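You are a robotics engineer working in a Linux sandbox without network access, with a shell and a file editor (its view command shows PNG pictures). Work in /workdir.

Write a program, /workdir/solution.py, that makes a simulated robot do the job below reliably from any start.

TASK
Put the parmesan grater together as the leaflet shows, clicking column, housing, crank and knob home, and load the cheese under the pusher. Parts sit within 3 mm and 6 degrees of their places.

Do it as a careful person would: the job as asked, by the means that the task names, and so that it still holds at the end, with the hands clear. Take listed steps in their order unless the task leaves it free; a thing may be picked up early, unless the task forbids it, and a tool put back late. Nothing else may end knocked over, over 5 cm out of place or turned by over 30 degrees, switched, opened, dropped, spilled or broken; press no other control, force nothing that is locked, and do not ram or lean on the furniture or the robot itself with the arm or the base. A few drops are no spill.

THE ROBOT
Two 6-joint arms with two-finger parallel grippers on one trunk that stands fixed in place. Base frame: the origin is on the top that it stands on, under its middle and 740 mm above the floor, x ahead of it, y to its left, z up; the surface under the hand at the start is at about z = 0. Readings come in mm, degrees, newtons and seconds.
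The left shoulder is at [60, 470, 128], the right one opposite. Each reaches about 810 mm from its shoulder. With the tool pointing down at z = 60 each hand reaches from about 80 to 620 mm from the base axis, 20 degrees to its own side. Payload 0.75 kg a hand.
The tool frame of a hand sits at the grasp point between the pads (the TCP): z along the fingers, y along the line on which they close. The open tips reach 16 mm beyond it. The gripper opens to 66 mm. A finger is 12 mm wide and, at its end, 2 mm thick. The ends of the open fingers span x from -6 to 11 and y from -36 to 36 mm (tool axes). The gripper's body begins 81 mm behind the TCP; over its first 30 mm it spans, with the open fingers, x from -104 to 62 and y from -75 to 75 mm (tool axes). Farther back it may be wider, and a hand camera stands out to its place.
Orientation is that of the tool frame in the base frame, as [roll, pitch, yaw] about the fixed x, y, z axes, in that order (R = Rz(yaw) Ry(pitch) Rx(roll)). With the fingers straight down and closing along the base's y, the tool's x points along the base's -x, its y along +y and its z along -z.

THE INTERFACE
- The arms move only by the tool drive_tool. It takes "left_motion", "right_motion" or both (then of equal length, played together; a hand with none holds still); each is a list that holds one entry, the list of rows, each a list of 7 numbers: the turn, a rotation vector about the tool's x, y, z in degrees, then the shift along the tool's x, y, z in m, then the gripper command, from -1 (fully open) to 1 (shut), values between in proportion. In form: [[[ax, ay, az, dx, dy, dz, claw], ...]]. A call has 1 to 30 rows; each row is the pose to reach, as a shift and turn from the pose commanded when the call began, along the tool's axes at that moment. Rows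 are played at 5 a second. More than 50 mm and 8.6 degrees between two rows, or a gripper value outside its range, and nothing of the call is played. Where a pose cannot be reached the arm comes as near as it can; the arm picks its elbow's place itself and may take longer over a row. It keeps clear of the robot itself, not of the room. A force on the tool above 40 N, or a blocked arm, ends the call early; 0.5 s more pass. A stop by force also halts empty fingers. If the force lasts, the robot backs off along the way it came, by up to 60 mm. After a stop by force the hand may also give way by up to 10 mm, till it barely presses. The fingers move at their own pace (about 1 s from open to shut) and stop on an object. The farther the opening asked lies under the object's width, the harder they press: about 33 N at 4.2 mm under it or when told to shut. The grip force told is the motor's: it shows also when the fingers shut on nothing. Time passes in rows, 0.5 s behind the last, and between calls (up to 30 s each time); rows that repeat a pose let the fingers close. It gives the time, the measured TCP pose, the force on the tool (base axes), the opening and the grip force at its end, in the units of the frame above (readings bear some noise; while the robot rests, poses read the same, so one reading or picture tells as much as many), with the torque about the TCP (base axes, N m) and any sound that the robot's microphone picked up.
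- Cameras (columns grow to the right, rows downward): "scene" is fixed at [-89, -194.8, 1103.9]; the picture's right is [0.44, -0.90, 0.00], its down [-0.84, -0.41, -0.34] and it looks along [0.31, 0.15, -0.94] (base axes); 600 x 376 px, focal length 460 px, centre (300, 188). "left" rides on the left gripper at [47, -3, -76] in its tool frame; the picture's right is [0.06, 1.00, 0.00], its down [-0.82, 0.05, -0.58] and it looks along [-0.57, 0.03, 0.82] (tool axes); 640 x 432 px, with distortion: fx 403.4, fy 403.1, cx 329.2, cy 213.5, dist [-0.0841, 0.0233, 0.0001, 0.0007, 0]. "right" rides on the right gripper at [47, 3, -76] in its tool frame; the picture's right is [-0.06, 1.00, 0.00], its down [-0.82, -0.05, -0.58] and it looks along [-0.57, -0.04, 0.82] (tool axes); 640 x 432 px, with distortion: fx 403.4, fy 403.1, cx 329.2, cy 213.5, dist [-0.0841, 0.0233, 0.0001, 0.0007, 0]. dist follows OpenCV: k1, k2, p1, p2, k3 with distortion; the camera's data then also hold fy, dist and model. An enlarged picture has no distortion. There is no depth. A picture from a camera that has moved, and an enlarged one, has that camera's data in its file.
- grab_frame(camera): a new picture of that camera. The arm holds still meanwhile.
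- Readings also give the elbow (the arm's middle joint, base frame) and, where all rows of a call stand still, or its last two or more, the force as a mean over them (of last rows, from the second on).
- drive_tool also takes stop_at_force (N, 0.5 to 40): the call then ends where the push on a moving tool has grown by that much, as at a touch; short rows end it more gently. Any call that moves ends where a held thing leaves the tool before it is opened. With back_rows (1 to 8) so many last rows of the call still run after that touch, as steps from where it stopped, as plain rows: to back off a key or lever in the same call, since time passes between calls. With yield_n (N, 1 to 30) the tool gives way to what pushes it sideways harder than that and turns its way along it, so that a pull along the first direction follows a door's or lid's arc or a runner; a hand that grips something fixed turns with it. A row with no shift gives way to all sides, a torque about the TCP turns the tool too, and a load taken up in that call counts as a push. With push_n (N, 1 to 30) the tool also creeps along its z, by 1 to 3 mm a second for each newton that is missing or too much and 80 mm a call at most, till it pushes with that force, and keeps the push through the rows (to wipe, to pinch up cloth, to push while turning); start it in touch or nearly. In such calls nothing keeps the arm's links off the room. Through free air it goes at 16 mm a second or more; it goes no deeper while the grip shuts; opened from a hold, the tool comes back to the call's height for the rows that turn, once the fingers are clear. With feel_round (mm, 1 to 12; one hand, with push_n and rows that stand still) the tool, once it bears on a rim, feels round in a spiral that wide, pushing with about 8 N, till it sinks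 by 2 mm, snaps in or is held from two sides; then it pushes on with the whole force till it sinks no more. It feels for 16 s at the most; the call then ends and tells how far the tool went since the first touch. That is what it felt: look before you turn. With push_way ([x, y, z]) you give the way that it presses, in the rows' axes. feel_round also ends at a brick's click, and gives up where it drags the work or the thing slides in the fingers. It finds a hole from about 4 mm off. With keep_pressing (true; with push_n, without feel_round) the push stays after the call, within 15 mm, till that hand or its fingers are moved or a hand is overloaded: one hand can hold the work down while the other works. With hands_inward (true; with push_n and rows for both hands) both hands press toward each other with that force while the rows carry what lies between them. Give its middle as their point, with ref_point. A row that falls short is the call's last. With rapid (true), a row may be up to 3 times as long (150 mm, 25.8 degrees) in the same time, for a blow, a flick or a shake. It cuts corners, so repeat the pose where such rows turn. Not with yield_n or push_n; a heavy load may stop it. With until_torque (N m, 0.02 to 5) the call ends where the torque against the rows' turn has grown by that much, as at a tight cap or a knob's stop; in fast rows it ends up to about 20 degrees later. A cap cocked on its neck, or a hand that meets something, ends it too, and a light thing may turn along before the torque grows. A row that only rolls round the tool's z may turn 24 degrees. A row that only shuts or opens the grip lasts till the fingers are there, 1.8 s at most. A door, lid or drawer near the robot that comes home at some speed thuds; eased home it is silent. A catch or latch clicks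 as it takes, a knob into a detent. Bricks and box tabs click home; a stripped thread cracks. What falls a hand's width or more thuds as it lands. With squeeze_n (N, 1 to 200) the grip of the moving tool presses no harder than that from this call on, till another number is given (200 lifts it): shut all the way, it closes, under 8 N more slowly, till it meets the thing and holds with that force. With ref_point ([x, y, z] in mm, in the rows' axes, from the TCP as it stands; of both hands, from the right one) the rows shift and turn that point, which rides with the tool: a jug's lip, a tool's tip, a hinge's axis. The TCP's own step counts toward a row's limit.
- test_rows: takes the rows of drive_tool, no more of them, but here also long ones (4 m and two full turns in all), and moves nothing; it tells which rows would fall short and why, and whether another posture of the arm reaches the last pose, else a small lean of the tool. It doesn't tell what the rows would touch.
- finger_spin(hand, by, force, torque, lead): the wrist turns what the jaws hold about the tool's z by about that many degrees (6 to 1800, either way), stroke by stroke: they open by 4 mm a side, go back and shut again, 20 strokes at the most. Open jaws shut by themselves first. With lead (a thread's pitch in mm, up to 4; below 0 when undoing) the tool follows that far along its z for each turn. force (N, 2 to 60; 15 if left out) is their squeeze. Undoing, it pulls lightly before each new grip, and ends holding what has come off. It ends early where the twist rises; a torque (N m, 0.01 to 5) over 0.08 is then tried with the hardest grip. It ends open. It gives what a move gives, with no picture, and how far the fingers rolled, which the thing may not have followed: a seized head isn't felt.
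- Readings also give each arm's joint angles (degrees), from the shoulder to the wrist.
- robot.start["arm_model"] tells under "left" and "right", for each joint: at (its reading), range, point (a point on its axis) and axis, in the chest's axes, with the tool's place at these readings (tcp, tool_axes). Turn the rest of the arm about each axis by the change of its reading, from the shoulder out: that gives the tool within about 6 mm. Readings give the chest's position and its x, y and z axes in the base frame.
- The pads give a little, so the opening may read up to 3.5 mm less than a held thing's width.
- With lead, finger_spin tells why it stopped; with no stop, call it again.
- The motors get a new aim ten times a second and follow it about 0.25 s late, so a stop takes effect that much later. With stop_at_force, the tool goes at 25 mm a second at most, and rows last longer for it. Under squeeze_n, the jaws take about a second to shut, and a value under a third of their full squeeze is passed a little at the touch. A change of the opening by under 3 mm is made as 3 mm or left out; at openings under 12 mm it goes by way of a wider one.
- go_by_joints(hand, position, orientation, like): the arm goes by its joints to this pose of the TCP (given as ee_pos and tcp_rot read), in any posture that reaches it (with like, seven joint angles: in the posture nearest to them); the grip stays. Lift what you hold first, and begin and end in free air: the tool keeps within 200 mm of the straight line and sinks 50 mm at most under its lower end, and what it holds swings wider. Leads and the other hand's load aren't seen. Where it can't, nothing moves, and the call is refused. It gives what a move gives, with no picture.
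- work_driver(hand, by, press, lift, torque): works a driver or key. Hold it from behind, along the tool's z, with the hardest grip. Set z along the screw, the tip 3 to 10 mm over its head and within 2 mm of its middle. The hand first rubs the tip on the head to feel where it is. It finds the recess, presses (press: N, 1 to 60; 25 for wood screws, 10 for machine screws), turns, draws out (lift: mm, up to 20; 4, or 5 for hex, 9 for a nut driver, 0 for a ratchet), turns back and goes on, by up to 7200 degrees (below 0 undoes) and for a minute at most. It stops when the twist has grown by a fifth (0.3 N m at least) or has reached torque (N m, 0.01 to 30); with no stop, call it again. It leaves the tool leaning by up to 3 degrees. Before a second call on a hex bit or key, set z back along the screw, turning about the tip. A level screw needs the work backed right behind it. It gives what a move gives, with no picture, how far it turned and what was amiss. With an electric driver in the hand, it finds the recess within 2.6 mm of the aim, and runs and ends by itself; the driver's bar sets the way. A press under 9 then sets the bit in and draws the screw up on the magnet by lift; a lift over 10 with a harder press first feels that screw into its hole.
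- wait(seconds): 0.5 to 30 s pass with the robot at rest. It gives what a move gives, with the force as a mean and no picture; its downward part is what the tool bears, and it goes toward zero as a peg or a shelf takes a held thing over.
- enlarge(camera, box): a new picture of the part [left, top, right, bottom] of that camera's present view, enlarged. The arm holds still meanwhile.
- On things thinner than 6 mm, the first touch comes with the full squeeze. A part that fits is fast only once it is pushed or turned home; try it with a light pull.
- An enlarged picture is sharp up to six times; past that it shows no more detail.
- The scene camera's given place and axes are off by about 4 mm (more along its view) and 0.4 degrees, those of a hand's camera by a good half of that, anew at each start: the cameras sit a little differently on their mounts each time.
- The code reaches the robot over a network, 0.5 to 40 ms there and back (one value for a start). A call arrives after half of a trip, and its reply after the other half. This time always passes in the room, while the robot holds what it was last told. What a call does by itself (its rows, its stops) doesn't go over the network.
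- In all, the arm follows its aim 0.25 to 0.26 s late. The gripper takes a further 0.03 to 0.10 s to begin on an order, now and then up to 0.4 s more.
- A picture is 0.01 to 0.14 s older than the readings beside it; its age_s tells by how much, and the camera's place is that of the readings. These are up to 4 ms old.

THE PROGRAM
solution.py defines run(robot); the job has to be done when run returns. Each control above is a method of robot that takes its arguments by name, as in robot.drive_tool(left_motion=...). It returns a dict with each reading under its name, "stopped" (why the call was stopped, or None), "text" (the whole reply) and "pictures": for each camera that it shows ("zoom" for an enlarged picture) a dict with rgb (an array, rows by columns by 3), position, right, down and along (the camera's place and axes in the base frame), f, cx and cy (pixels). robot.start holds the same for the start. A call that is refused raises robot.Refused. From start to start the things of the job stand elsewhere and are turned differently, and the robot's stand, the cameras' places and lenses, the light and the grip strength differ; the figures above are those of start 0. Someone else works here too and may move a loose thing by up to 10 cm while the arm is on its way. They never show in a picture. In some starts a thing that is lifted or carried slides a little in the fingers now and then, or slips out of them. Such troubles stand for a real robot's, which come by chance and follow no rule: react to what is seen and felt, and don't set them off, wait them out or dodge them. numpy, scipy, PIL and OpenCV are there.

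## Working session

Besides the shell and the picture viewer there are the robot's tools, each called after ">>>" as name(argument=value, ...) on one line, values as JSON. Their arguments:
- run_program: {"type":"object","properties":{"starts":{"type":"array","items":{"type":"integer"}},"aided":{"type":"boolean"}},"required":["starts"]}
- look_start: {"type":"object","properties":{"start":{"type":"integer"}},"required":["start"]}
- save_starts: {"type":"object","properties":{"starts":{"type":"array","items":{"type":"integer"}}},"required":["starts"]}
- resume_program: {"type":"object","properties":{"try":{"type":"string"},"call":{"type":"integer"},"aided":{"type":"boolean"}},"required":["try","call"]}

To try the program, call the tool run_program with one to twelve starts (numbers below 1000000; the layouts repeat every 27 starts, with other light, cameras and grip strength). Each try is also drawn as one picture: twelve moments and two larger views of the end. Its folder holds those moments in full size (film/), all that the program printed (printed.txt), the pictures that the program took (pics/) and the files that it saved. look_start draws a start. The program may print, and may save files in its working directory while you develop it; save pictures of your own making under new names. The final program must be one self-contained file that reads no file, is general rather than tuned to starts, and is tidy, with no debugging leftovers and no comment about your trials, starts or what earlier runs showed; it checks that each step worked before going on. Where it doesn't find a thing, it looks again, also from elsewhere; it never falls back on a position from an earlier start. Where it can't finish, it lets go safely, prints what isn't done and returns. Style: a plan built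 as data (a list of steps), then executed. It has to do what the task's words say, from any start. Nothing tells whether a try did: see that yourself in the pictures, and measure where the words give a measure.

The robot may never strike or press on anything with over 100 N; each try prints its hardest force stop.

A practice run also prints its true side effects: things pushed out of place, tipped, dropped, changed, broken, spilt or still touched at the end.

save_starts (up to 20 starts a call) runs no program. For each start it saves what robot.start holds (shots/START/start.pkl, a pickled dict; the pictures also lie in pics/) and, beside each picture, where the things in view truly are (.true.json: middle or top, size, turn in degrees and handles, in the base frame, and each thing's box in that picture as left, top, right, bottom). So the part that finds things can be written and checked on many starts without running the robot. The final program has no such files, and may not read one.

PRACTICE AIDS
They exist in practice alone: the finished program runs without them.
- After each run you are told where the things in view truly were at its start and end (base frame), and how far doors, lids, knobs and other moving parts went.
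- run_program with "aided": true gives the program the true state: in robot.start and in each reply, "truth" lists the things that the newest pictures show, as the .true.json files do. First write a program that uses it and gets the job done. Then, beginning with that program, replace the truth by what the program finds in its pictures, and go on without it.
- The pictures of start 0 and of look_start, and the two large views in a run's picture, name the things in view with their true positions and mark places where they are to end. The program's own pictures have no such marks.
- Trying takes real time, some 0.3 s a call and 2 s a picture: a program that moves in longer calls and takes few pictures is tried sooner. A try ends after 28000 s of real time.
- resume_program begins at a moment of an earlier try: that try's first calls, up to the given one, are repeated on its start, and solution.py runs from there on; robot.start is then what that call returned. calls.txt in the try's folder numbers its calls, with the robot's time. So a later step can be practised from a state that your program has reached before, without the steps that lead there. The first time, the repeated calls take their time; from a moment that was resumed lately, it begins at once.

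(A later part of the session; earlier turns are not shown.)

View /workdir/pics/m.png

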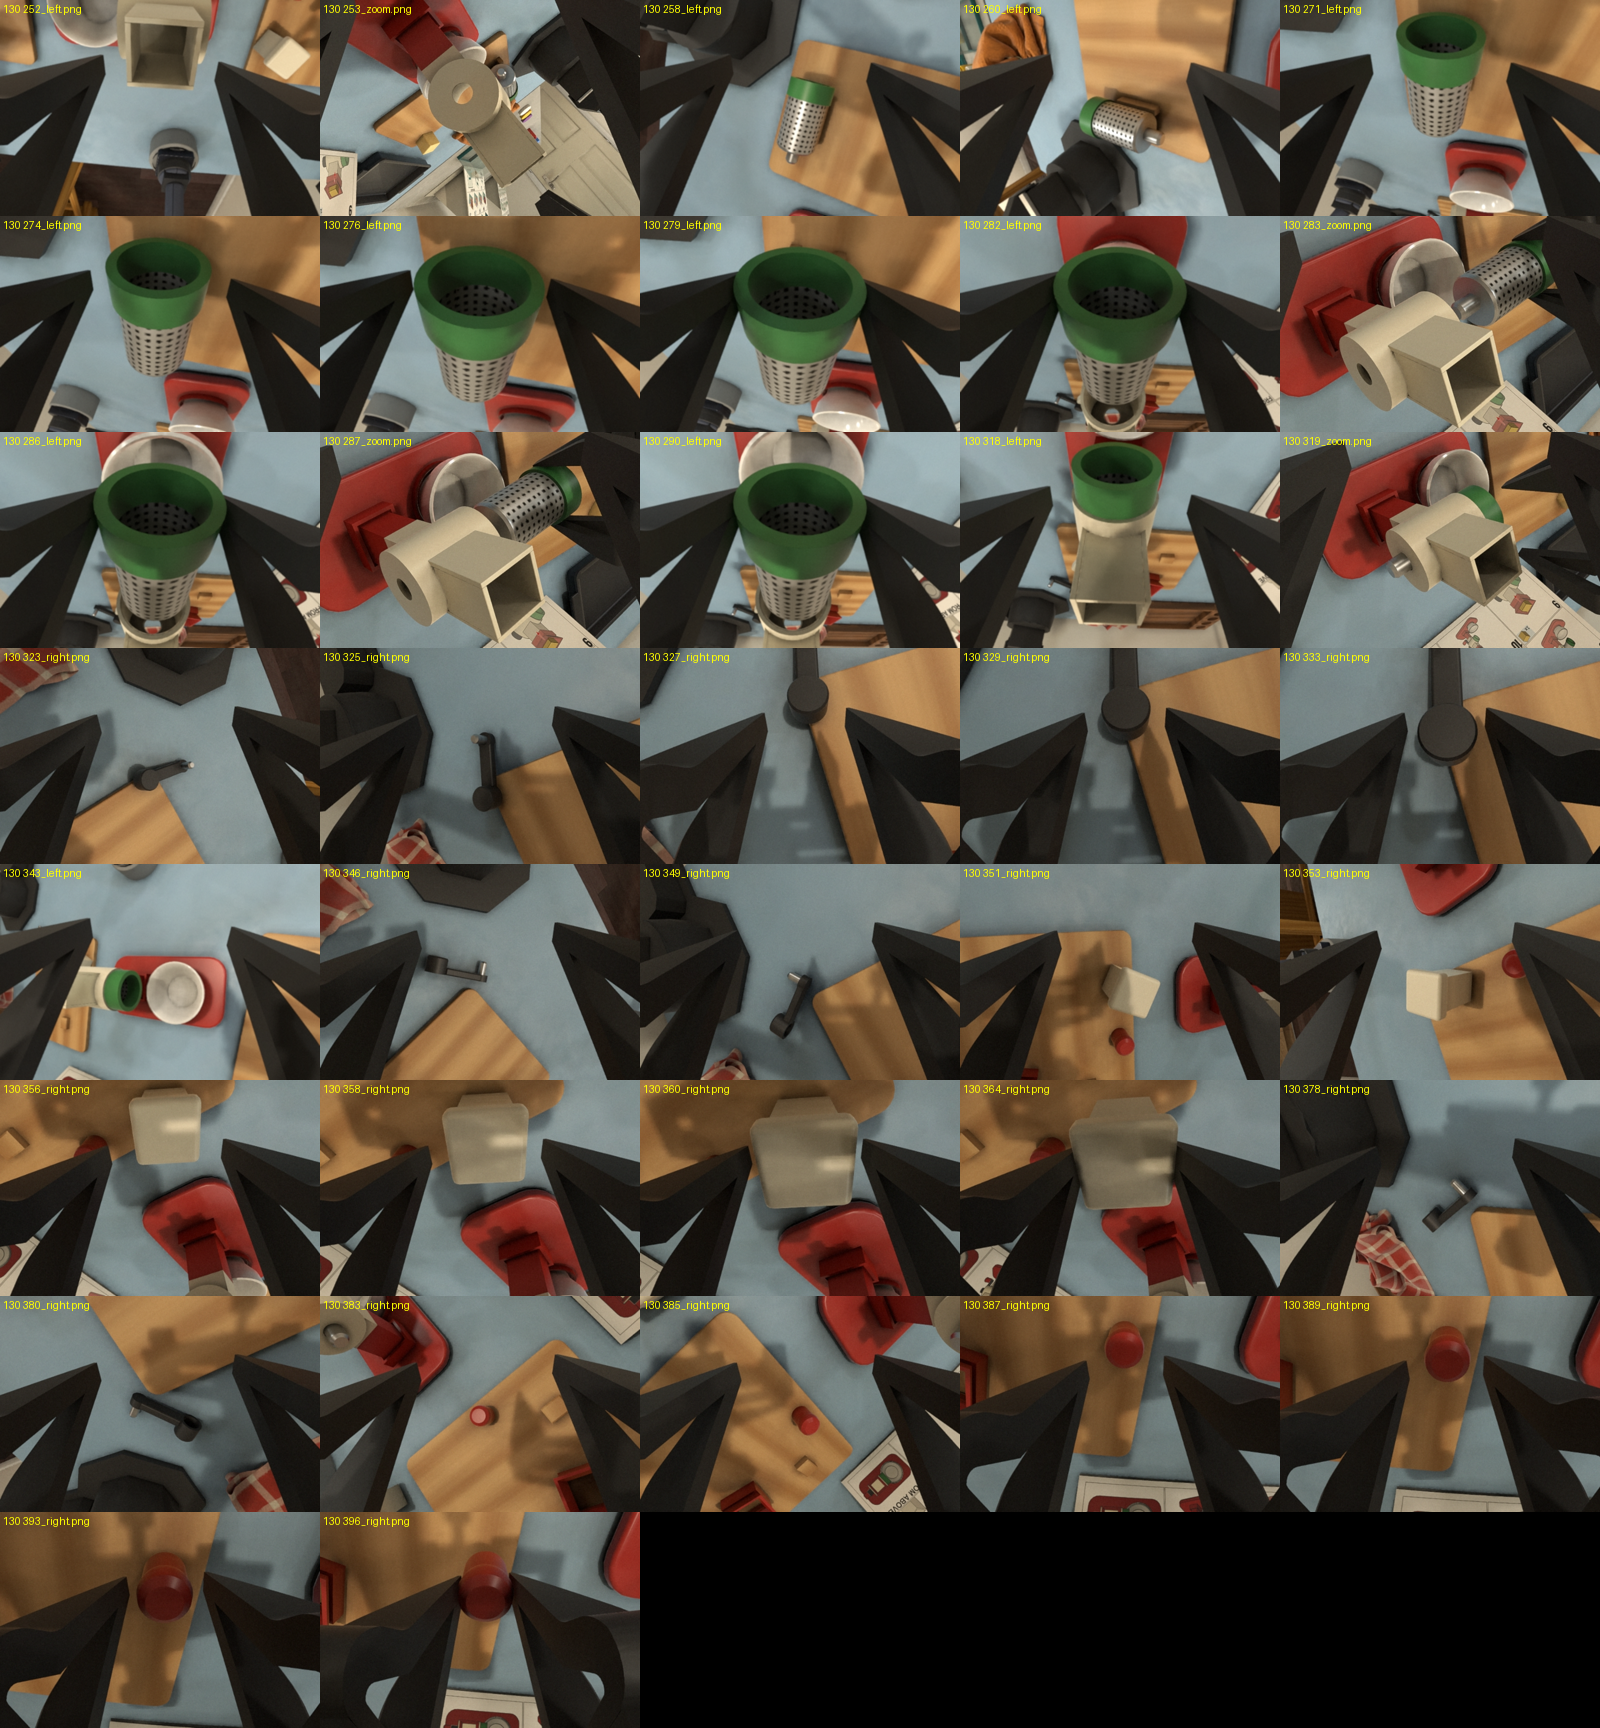

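```bash
cd /workdir && cmp solution.py /tmp/final_023.py && echo same && ls && ls src dev && wc -l src/* && cat /tmp/mem.pid; ps aux --sort=-%cpu | head -8
```

```text
same
__pycache__
dev
pics
runs
shots
solution.py
src
start0
dev:
a.py
b.py
b1.pkl
b13.pkl
b14.pkl
b15.pkl
b16.pkl
b18.pkl
b19.pkl
b23.pkl
b3.pkl
b4.pkl
b5.pkl
b7.pkl
ba.py
ba005.pkl
build.sh
cal0.pkl
calls.py
ch.py
ch2.py
ch3.py
chute.py
col.py
dims.py
dv.py
ed.py
final.py
kin.py
lag.py
lag2.py
lib.py
lint.py
loglib.py
mis.py
mock.py
mont.py
peg.py
plot.py
pm.py
pshapes.py
refind.py
s1.py
shape.py
sheet.py
show.py
sl.py
t1.py
t10.py
t2.py
t3.py
t4.py
t5.py
t6.py
t7.py
t8.py
t9.py
trace.py
tstat.py
x1.py
x2.py
x3.py
x4.py
x5.py
xbase.py

src:
a_kin.py
b_shape.py
c_parts.py
d_view.py
e_belief.py
f_search.py
g_room.py
h_arms.py
i_looks.py
j_work.py
   161 src/a_kin.py
   156 src/b_shape.py
   113 src/c_parts.py
   148 src/d_view.py
   229 src/e_belief.py
   270 src/f_search.py
   233 src/g_room.py
   321 src/h_arms.py
   325 src/i_looks.py
   560 src/j_work.py
  2516 total
5488
USER       PID %CPU %MEM    VSZ   RSS TTY      STAT START   TIME COMMAND
root      5708  0.5  0.0      0     0 ?        I    11:45   1:38 [kdamond.0]
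root         1  0.3  0.3  66092 14200 ?        S<Ll Dec23   3:47 /process_api --firecracker-init --addr 0.0.0.0:2024 --max-ws-buffer-size 32768 --block-local-connections --log-vsock-port 5002 --control-vsock-port 5001 --listen-vsock-port 2024 --tcp-readiness-only --auth-required
root        51  0.1  0.0      0     0 ?        S    Dec23   1:34 [kswapd0]
root     11090  0.0  0.0      0     0 ?        I    16:10   0:02 [kworker/1:1-virtio_vsock]
root     11140  0.0  0.0      0     0 ?        I    16:12   0:01 [kworker/0:0-cgroup_pidlist_destroy]
root        43  0.0  0.0      0     0 ?        SN   Dec23   0:10 [khugepaged]
```

```bash
cd /workdir && cat src/c_parts*.py
```

```text
# ----------------------------------------------------------------------------------------------
# The things. Each part goes into its place along its own -z, its origin first.
# ----------------------------------------------------------------------------------------------
AXIS_HEIGHT, CRANK_ARM = 48.0, 62.0
RING_X, SOCKET_X, PLATE_TOP = -44.2, 42.4, 18.0
BARREL = shift(0, 0, AXIS_HEIGHT) @ spin(90 * Y)
SHAPES = {
    "base": Shape(
        slab(115, 60, 31, 1, PLATE_TOP, 3, steps=4),
        loft(circles((36.5, 18), (36.5, 23), (34, 23), (34, 18)), shift(RING_X, 0, 0), tube=True),
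        loft([oblong(21, 25, 18), oblong(21, 25, 38.2), oblong(17, 21, 38.2), oblong(17, 21, 18)],
             shift(SOCKET_X, 0, 0), tube=True)),
    "bowl": Shape(loft(circles((31, 0), (32.5, 8), (44, 26), (48, 46), (47.5, 47), (45.5, 47),
                               (41.3, 27), (27, 4.7), sides=48), soft=(1, 2, 3, 4, 6))),
    "column": Shape(loft([oblong(15, 19, 0), oblong(15, 19, 66), oblong(11, 14, 66),
                          oblong(11, 14, 80), oblong(9, 12, 82)])),
    "housing": Shape(
        loft([oblong(12.5, 15.5, 17), oblong(12.5, 15.5, 0), oblong(16, 19, 0), oblong(16, 19, 27)],
             soft=(3,)),
        loft(circles((29, -34), (29, 34), (8.5, 34), (8.5, 30), (26, 30), (26, -34)), BARREL,
             soft=(4,), tube=True),
        loft(squares((20.5, 67), (20.5, 118), (17.5, 118), (17.5, 67)), soft=(0, 3), tube=True)),
    "drum": Shape(loft(circles((5.8, 0), (7.8, 2.5), (7.8, 20), (22.4, 20), (24, 22), (24, 82.4),
                               (26.7, 82.4), (26.7, 104), (21.3, 104), (21.3, 44)), soft=(9,))),
    "crank": Shape(
        loft(circles((8.7, 15), (8.7, 0), (13, 0), (13, 18), (11.8, 20), sides=32)),
        loft(circles((9, 0), (9, 8.8), (5, 8.8), (5, 25), (3.5, 27), sides=24),
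             shift(CRANK_ARM, 0, 0)),
        block(9, 58, -7.5, 7.5, 0, 8.3), spacing=1.0),
    "knob": Shape(loft(circles((6.5, 18), (6.5, 0), (11.5, 0), (11.3, 18), (12.2, 23.6), (11.5, 30),
                               (8, 33), sides=32), soft=(3, 4, 5)), spacing=1.0),
    "hopper": Shape(loft(squares((24.5, 0), (24.5, 16), (21.3, 16), (30, 32), (26.5, 32),
                                 (17.6, 16), (17.6, 12), (22, 12), (22, 0)), tube=True)),
    "cheese": Shape(loft(squares((15.25, 0.25), (15.25, 30.75))), spacing=1.0),
    "pusher": Shape(loft(squares((16.5, 0), (16.5, 53))),
                    slab(21, 21, 4.5, 52.3, 66, 3.8, steps=4)),
    "wide board": Shape(slab(110, 135, 14, 0, 12, 1.5), block(-50, -32, 63, 89, 12, 24),
                        spacing=3.0),
    "small board": Shape(slab(100, 135, 14, 0, 12, 1.5), spacing=3.0),
    "leaflet": Shape(loft([oblong(210, 161, -1), oblong(210, 161, 1)],
                          shift(0, -3, 132.5) @ spin(55 * X)), spacing=3.0),
}
COLOURS = {"base": "red", "bowl": "pale", "column": "red", "housing": "pale", "drum": "steel",
           "crank": "glossy black", "knob": "red", "hopper": "red", "cheese": "dull yellow",
           "pusher": "pale", "wide board": "wood", "small board": "wood", "leaflet": "pale"}
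LANDMARKS = ("base", "wide board", "small board", "leaflet")

# Where the leaflet puts each part, in the base's frame.
HOUSING = shift(SOCKET_X, 0, 84)
PLACES = {
    "base": np.eye(4), "bowl": shift(RING_X, 0, PLATE_TOP), "column": shift(SOCKET_X, 0, PLATE_TOP),
    "housing": HOUSING, "drum": HOUSING @ BARREL @ shift(0, 0, 48) @ spin(180 * Y),
    "crank": HOUSING @ BARREL @ shift(0, 0, 35), "knob": HOUSING @ BARREL @ shift(CRANK_ARM, 0, 44),
    "hopper": HOUSING @ shift(0, 0, 106), "cheese": HOUSING @ shift(0, 0, 71.5),
    "pusher": HOUSING @ shift(0, 0, 102.5)}

# The turns that leave a part as it is.
ROUND = 24
FOLDS = {"base": 1, "bowl": ROUND, "column": 2, "housing": 1, "drum": ROUND, "crank": 1,
         "knob": ROUND, "hopper": 4, "cheese": 4, "pusher": 4}
TWINS = {name: [spin(360 * k / folds * Z) for k in range(folds)] for name, folds in FOLDS.items()}
TWINS["cheese"] = [shift(0, 0, 15.5) @ pose(matrix) @ shift(0, 0, -15.5)
                   for matrix in Rotation.create_group("O").as_matrix()]


def twin_nearest(name, where, reference):
    """Of the poses that are the same for this part, the one turned most like the reference."""
    if FOLDS[name] == ROUND:
        return frame(where[:3, 2], reference[:3, 1], where[:3, 3])
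    return min((where @ twin for twin in TWINS[name]), key=lambda t: gap(t, reference)[1])


# Where a part can be pinched: the point between the pads, the line they close on, the width.
PINCHES = {
    "bowl": [((45.0, 0, 37), side * unit([1, 0, -0.2]), 3) for side in (1, -1)],
    "column": [((0, 0, z), line, width) for z in (55, 42) for line, width in ((X, 30), (Y, 38))],
    "housing": [((0, 0, z), side * line, width) for side in (1, -1) for z, line, width in
                ((101, X, 41), (101, Y, 41), (48, Y, 58), (9, X, 32), (9, Y, 38))],
    "drum": [((0, 0, 95), Y, 53), ((0, 0, 60), Y, 48), ((0, 0, 36), Y, 48)],
    "crank": [((0, 0, z), side * about_z(a) @ Y, 26) for side in (1, -1)
              for a, z in ((-40, 14.5), (0, 14.5), (40, 14.5), (90, 18.5))]
    + [((30, 0, 8), side * Y, 15) for side in (1, -1)],
    "knob": [((0, 0, 24), Y, 24), ((0, 0, 12), Y, 23)],
    "hopper": [((0, 0, 29), Y, 60), ((0, 0, 8), Y, 49)]
    + [((25.5, 0, 27.5), side * unit([1, 0, -0.55]), 3) for side in (1, -1)],
    "cheese": [((x, 0, z), Y, 31) for x, z in ((0, 28.5), (0, 33), (9, 31), (-9, 31))],
    "pusher": [((0, 0, 58), Y, 42), ((0, 0, 20), Y, 33)],
}
# A part's own directions that may point up when it is put down.
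RESTS = {"bowl": [Z], "column": [Z, X, Y], "housing": [Z, X, -X, Y, -Y], "drum": [X],
         "crank": [Z] + [unit([0, y, z]) for z in (0, -0.5, 1) for y in (1, -1)],
         "knob": [Z, X], "hopper": [Z, unit([1, 0, 0.17])], "cheese": [Z], "pusher": [Z, X]}

# The middle of the pads, in the tool frame.
PAD = np.array([2.0, 0.0, 7.0])
# A finger, section by section in the tool frame: z, x from, x to, and y from, y to beyond the pad.
FINGER = np.array([(-73, -22, 22, 5, 28), (-46, -27, 27, 5, 28), (-30, -20, 20, 4, 22),
                   (16, -3, 8, 0, 2)], float)
# The gripper's rail, motor, bracket, camera and wrist: x from, x to, y from, y to, z from, z to.
GRIPPER_BODY = np.array([(-19, 21, -75, 75, -97, -73), (-39, 10, -22, 22, -131, -97),
                         (-117, -39, -24, 24, -137, -95), (21, 64, -16, 16, -110, -68),
                         (-40, 40, -40, 40, -200, -131)], float)


@lru_cache(maxsize=None)
def gripper_shape(opening):
    """The gripper, a little oversize, to tell what it hides."""
    fingers = [loft([oblong((x1 - x0) / 2 + 1, (y1 - y0) / 2 + 1, z + np.sign(z))
                     + [(x0 + x1) / 2, side * (opening + y0 + y1) / 2, 0]
                     for z, x0, x1, y0, y1 in FINGER]) for side in (1, -1)]
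    return Shape(*fingers, *(block(*box) for box in GRIPPER_BODY), spacing=10.0)
```

```bash
cd /workdir && cat src/g_room*.py
```

```text
# ----------------------------------------------------------------------------------------------
# Room to move: clearances, routes and grasps
# ----------------------------------------------------------------------------------------------
BACK_WALL, SIDE_WALL, FAR = 705.0, -600.0, 40.0
OPEN = 66.0  # the gripper's widest opening
# How much wider than a part the fingers come to it and leave it.
GAPES = {**dict.fromkeys(PLACES, 13.0), "cheese": 7.0}
STANDOFF = 45.0  # from how far they do so
CROWDED = 125.0  # nearer than this to its own arm, the robot may hold the gripper back
# The robot's mast and the arms' feet, as spheres: x, y, z, radius.
ROBOT_FEET = np.array(
    [(0, 0, z, 55) for z in range(0, 800, 30)]
    + [(*shoulder(hand)[:2], z, 60) for hand in SIDE for z in (20, 50, 80, 110, 140)]
    + [(*point + shoulder(hand) * [1, 1, 0], 20) for hand in SIDE for point in circles((85, 0))[0]])


def box_distances(points, boxes):
    outside = np.maximum(boxes[:, None, 0::2] - points, points - boxes[:, None, 1::2])
    return (np.linalg.norm(np.maximum(outside, 0), axis=2) + np.minimum(outside.max(2), 0)).min(0)


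def gripper_distances(points, opening):
    """From points in the tool frame to the fingers, or to the body with 5 mm to spare."""
    x0, x1, y0, y1 = (np.interp(points[:, 2], FINGER[:, 0], column) for column in FINGER.T[1:])
    x, y, z = points[:, 0], np.abs(points[:, 1]) - opening / 2, points[:, 2]
    outside = np.maximum([x0 - x, y0 - y, FINGER[0, 0] - z], [x - x1, y - y1, z - FINGER[-1, 0]])
    fingers = np.linalg.norm(np.maximum(outside, 0), axis=0) + np.minimum(outside.max(0), 0)
    return np.minimum(fingers, box_distances(points, GRIPPER_BODY) - 5)


def link_distances(points, start, end):
    share = np.clip((points - start) @ (end - start) / norm(end - start) ** 2, 0, 1)
    return np.linalg.norm(points - start - share[:, None] * (end - start), axis=1)


def joint_travel(a, b):
    """About how far, in mm, some point of the hand goes between two postures."""
    return norm((a - b) * [8, 8, 7, 3.5, 3.5, 2])


def crowding(hand, q):
    """How near the gripper is to its own arm's foot and upper arm."""
    elbow, _, tool, _ = arm_chain(hand, q)
    corners = apply(tool, gripper_shape(66).corners)
    return min(link_distances(corners, shoulder(hand), end).min()
               for end in (shoulder(hand) * [1, 1, 0], elbow))


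# A way to hold a part: the tool's pose in the part's frame, the width held, and how poor it is.
Grasp = namedtuple("Grasp", "tool width cost")
# A grasp applied to a part where it is: how poor that is, the hand, the tool's pose, the width.
Hold = namedtuple("Hold", "cost hand tool width")
NO_HOLD = Hold(math.inf, None, None, None)


@lru_cache(maxsize=None)
def grasps(name):
    result = []
    for (centre, line, width), tilt in itertools.product(PINCHES[name], range(-165, 181, 15)):
        way = turn(tilt * line) @ (line[2] * line - Z)
        tool = frame(way, line, centre) @ shift(-PAD)
        if gripper_distances(apply(inverse(tool), SHAPES[name].skin(2.5)), width + 4).min() > -0.5:
            unusual = min(norm(np.subtract(centre, PINCHES[name][0][0])) / 12, 2.5)
            result.append(Grasp(tool, width, 0.5 * (tilt / 45) ** 2 + unusual))
    return sorted(result, key=lambda grasp: grasp.cost)


def cheapest(options, default=NO_HOLD):
    return min(options, key=lambda option: option[0], default=default)


class Room:
    """What one arm must keep clear of: the robot, clutter, and things, each by its berth."""

    def __init__(self, belief, stances, hand, clutter, berths, permits):
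        self.hand, self.stand, self.permits = hand, belief.stand(hand), permits
        self.offsets = belief.mean[hand, "offsets"]
        self.boards = [(inverse(belief.where(name)), SHAPES[name].corners.max(0))
                       for name in belief.holder if "board" in name]
        self.wall = BACK_WALL if "leaflet" in belief.holder else 530.0
        self.lowest = 0.0 if clutter is not None else 120.0
        self.load = None
        other = OTHER[hand]
        elbow, wrist, _, _ = arm_chain(other, stances[other].q + belief.mean[other, "offsets"])
        gripper = gripper_shape(round(stances[other].opening)).skin(8.0)
        groups = [(ROBOT_FEET[:, :3], ROBOT_FEET[:, 3]),
                  (np.linspace(shoulder(other), elbow, 10), 55),
                  (np.linspace(elbow, wrist, 10), 50),
                  (apply(belief.where(other, stances), gripper), 8)]
        if clutter is not None:
            groups.append((clutter, 5))
        for name, holder in belief.holder.items():
            if holder == hand:
                self.load = belief.mean[name], SHAPES[name].corners
            elif name in berths:
                points = apply(belief.where(name, stances),
                               SHAPES[name].skin(5.0 if name in LANDMARKS else 2.5))
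                groups.append((points[points[:, 2] > 13] if name in LANDMARKS else points,
                               berths[name]))
        self.points = np.vstack([points for points, _ in groups])
        self.radii = np.concatenate([np.broadcast_to(r, len(points)) for points, r in groups])
        cells = np.round(self.points / 24)
        _, first, self.cell_of = np.unique(cells @ [1, 1e3, 1e6], True, True)
        self.cells, self.cell_radii = 24 * cells[first], np.zeros(len(first))
        np.maximum.at(self.cell_radii, self.cell_of,
                      self.radii + np.linalg.norm(self.points - 24 * cells, axis=1))

    def floor(self, points, margin=2.0):
        """The height of the table or board under each point."""
        heights = np.full(len(points), self.lowest)
        for into, half in self.boards:
            over = np.all(np.abs(apply(into, points)[:, :2]) < half[:2] + margin, 1)
            heights[over] = max(self.lowest, 12.0)
        return heights

    def joints(self, tool):
        """The joint readings that bring the tool to a pose, or None."""
        for q in postures(self.hand, inverse(self.stand) @ tool, -6):
            q = q - self.offsets
            if q[4] > 12 and np.all((q > JOINT_LOW + 2) & (q < JOINT_HIGH - 2)):
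                return q
        return None

    def clearance(self, q, opening, loaded=True):
        """The least distance of the arm and its load from anything, up to FAR."""
        elbow, wrist, tool, _ = arm_chain(self.hand, q + self.offsets)
        tool = self.stand @ tool
        into, load = inverse(tool), self.load if loaded else None

        def distances(points):
            local = apply(into, points)
            result = gripper_distances(local, opening)
            if load:
                box = np.column_stack([load[1].min(0), load[1].max(0)]).reshape(1, 6)
                result = np.minimum(result, box_distances(apply(inverse(load[0]), local), box))
            return result

        def with_forearm(points):
            return np.minimum(distances(points), link_distances(points, elbow, wrist) - 45)

        corners = gripper_shape(round(opening)).corners
        corners = apply(tool, np.vstack([corners, apply(*load)]) if load else corners)
        upper_arm = about_z(-SIDE[self.hand] * q[0]) @ about_y(q[1])
        heel = shoulder(self.hand) + upper_arm @ (UPPER_ARM * Z)
        least = min(FAR, (corners[:, 2] + 1 - self.floor(corners)).min(), wrist[2] - 55,
                    self.wall - corners[:, 0].max(),
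                    min(corners[:, 1].min(), heel[1] - 35) - SIDE_WALL,
                    distances(np.linspace(shoulder(self.hand), elbow, 8)).min() - 45)
        near = (with_forearm(self.cells) - self.cell_radii < least)[self.cell_of]
        if near.any():
            least = min(least, (with_forearm(self.points[near]) - self.radii[near]).min())
        return least

    def route(self, start, goal, opening):
        """Postures from start to goal with clear ways between them, as low as can be; or None."""
        ends = [(q, self.clearance(q, opening) - 1.5) for q in (start, goal)]

        def clear(a, b, berth):
            shares = np.linspace(0, 1, 2 + int(joint_travel(a, b) / 18))
            for q in a + RANDOM.permutation(shares)[:, None] * (b - a):
                needed = min(berth, *(room + 0.12 * joint_travel(q, end) for end, room in ends))
                if self.clearance(q, opening) < needed:
                    return False
            return True

        def raised(q, height, scatter):
            tool = self.stand @ tool_pose(self.hand, q + self.offsets)
            above = self.joints(shift(height * Z) @ tool)
            above = q - [0, height / 8, 0, 0, 0, 0] if above is None else above
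            return np.clip(above + scatter * RANDOM.normal(size=6) * [1, 1, 1, 2, 2, 3],
                           [-60, -50, 25, -150, 15, -170], [150, 65, 150, 150, 122, 170])

        if clear(start, goal, 22):
            return [goal]
        for attempt in range(400):
            height, scatter = min(40 + 6 * attempt, 330), np.clip((attempt - 30) / 8, 0, 14)
            path = [raised(q, height * RANDOM.uniform(0.1, 1), scatter * RANDOM.uniform())
                    for q in (start, goal)]
            path = [q + (other - q) * RANDOM.uniform(0, scatter / 20, 6)
                    for q, other in zip(path, path[::-1])]
            if all(clear(*leg, 22 if attempt < 250 else 12)
                   for leg in (path, (start, path[0]), (path[1], goal))):
                return path + [goal]
        return None

    def strain(self, tools):
        """The postures for tool poses and how awkward they are (infinite: out of reach)."""
        qs = []
        for tool in tools:
            qs.append(self.joints(tool))
            if qs[-1] is None or np.abs(qs[-1] - qs[0]).max() > 45:
                return qs, math.inf
        qs = np.array(qs)
        spare = np.minimum(qs - JOINT_LOW, JOINT_HIGH - qs).min()
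        return qs, (3 * ramp(spare, 15, 3) ** 2 + 3 * ramp(qs[:, 4].min(), 40, 12) ** 2
                    + 3 * ramp(qs[:, 2].min(), 48, 22) ** 2 + ramp(abs(qs[0, 3]), 50, 150)
                    + 3 * ramp(crowding(self.hand, qs[0]), CROWDED + 5, 70))

    def cost(self, tools, opening, limit=math.inf):
        """How awkward and how tight it is to pass through tool poses (infinite: impossible)."""
        qs, cost = self.strain(tools)
        least = FAR
        for q in qs:
            if cost + 5 / least >= limit:
                return math.inf
            least = min(least, self.clearance(q, opening, loaded=False))
            if least < 0.6:
                return math.inf
        cost += 5 / least
        crowded = crowding(self.hand, qs[0]) < CROWDED
        if cost >= limit or (crowded and not self.permits(self.hand, qs)):
            return math.inf
        return cost

    def hold(self, name, tool, width, way_out=FAR * Z, limit=math.inf):
        """Rates a tool pose that the fingers come to along their length and leave by a way out."""
        lean = 0.8 * (1 + tool[2, 2]) + 2 * tool[2, 1] ** 2
        if tool[2, 2] > 0.1 or lean >= limit:
            return NO_HOLD
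        tools = [tool, tool @ shift(0, 0, -STANDOFF / 2), tool @ shift(0, 0, -STANDOFF),
                 shift(way_out / 2) @ tool, shift(way_out) @ tool]
        cost = self.cost(tools, min(OPEN, width + GAPES[name]), limit - lean)
        return Hold(lean + cost, self.hand, tool, width)

    def best_hold(self, name, where, grasp, limit=math.inf, **options):
        """The best of the like ways to apply a grasp to a part."""
        best = NO_HOLD
        for twin in TWINS[name]:
            best = cheapest([best, self.hold(name, where @ twin @ grasp.tool, grasp.width,
                                             limit=min(limit, best.cost), **options)])
        return best
```

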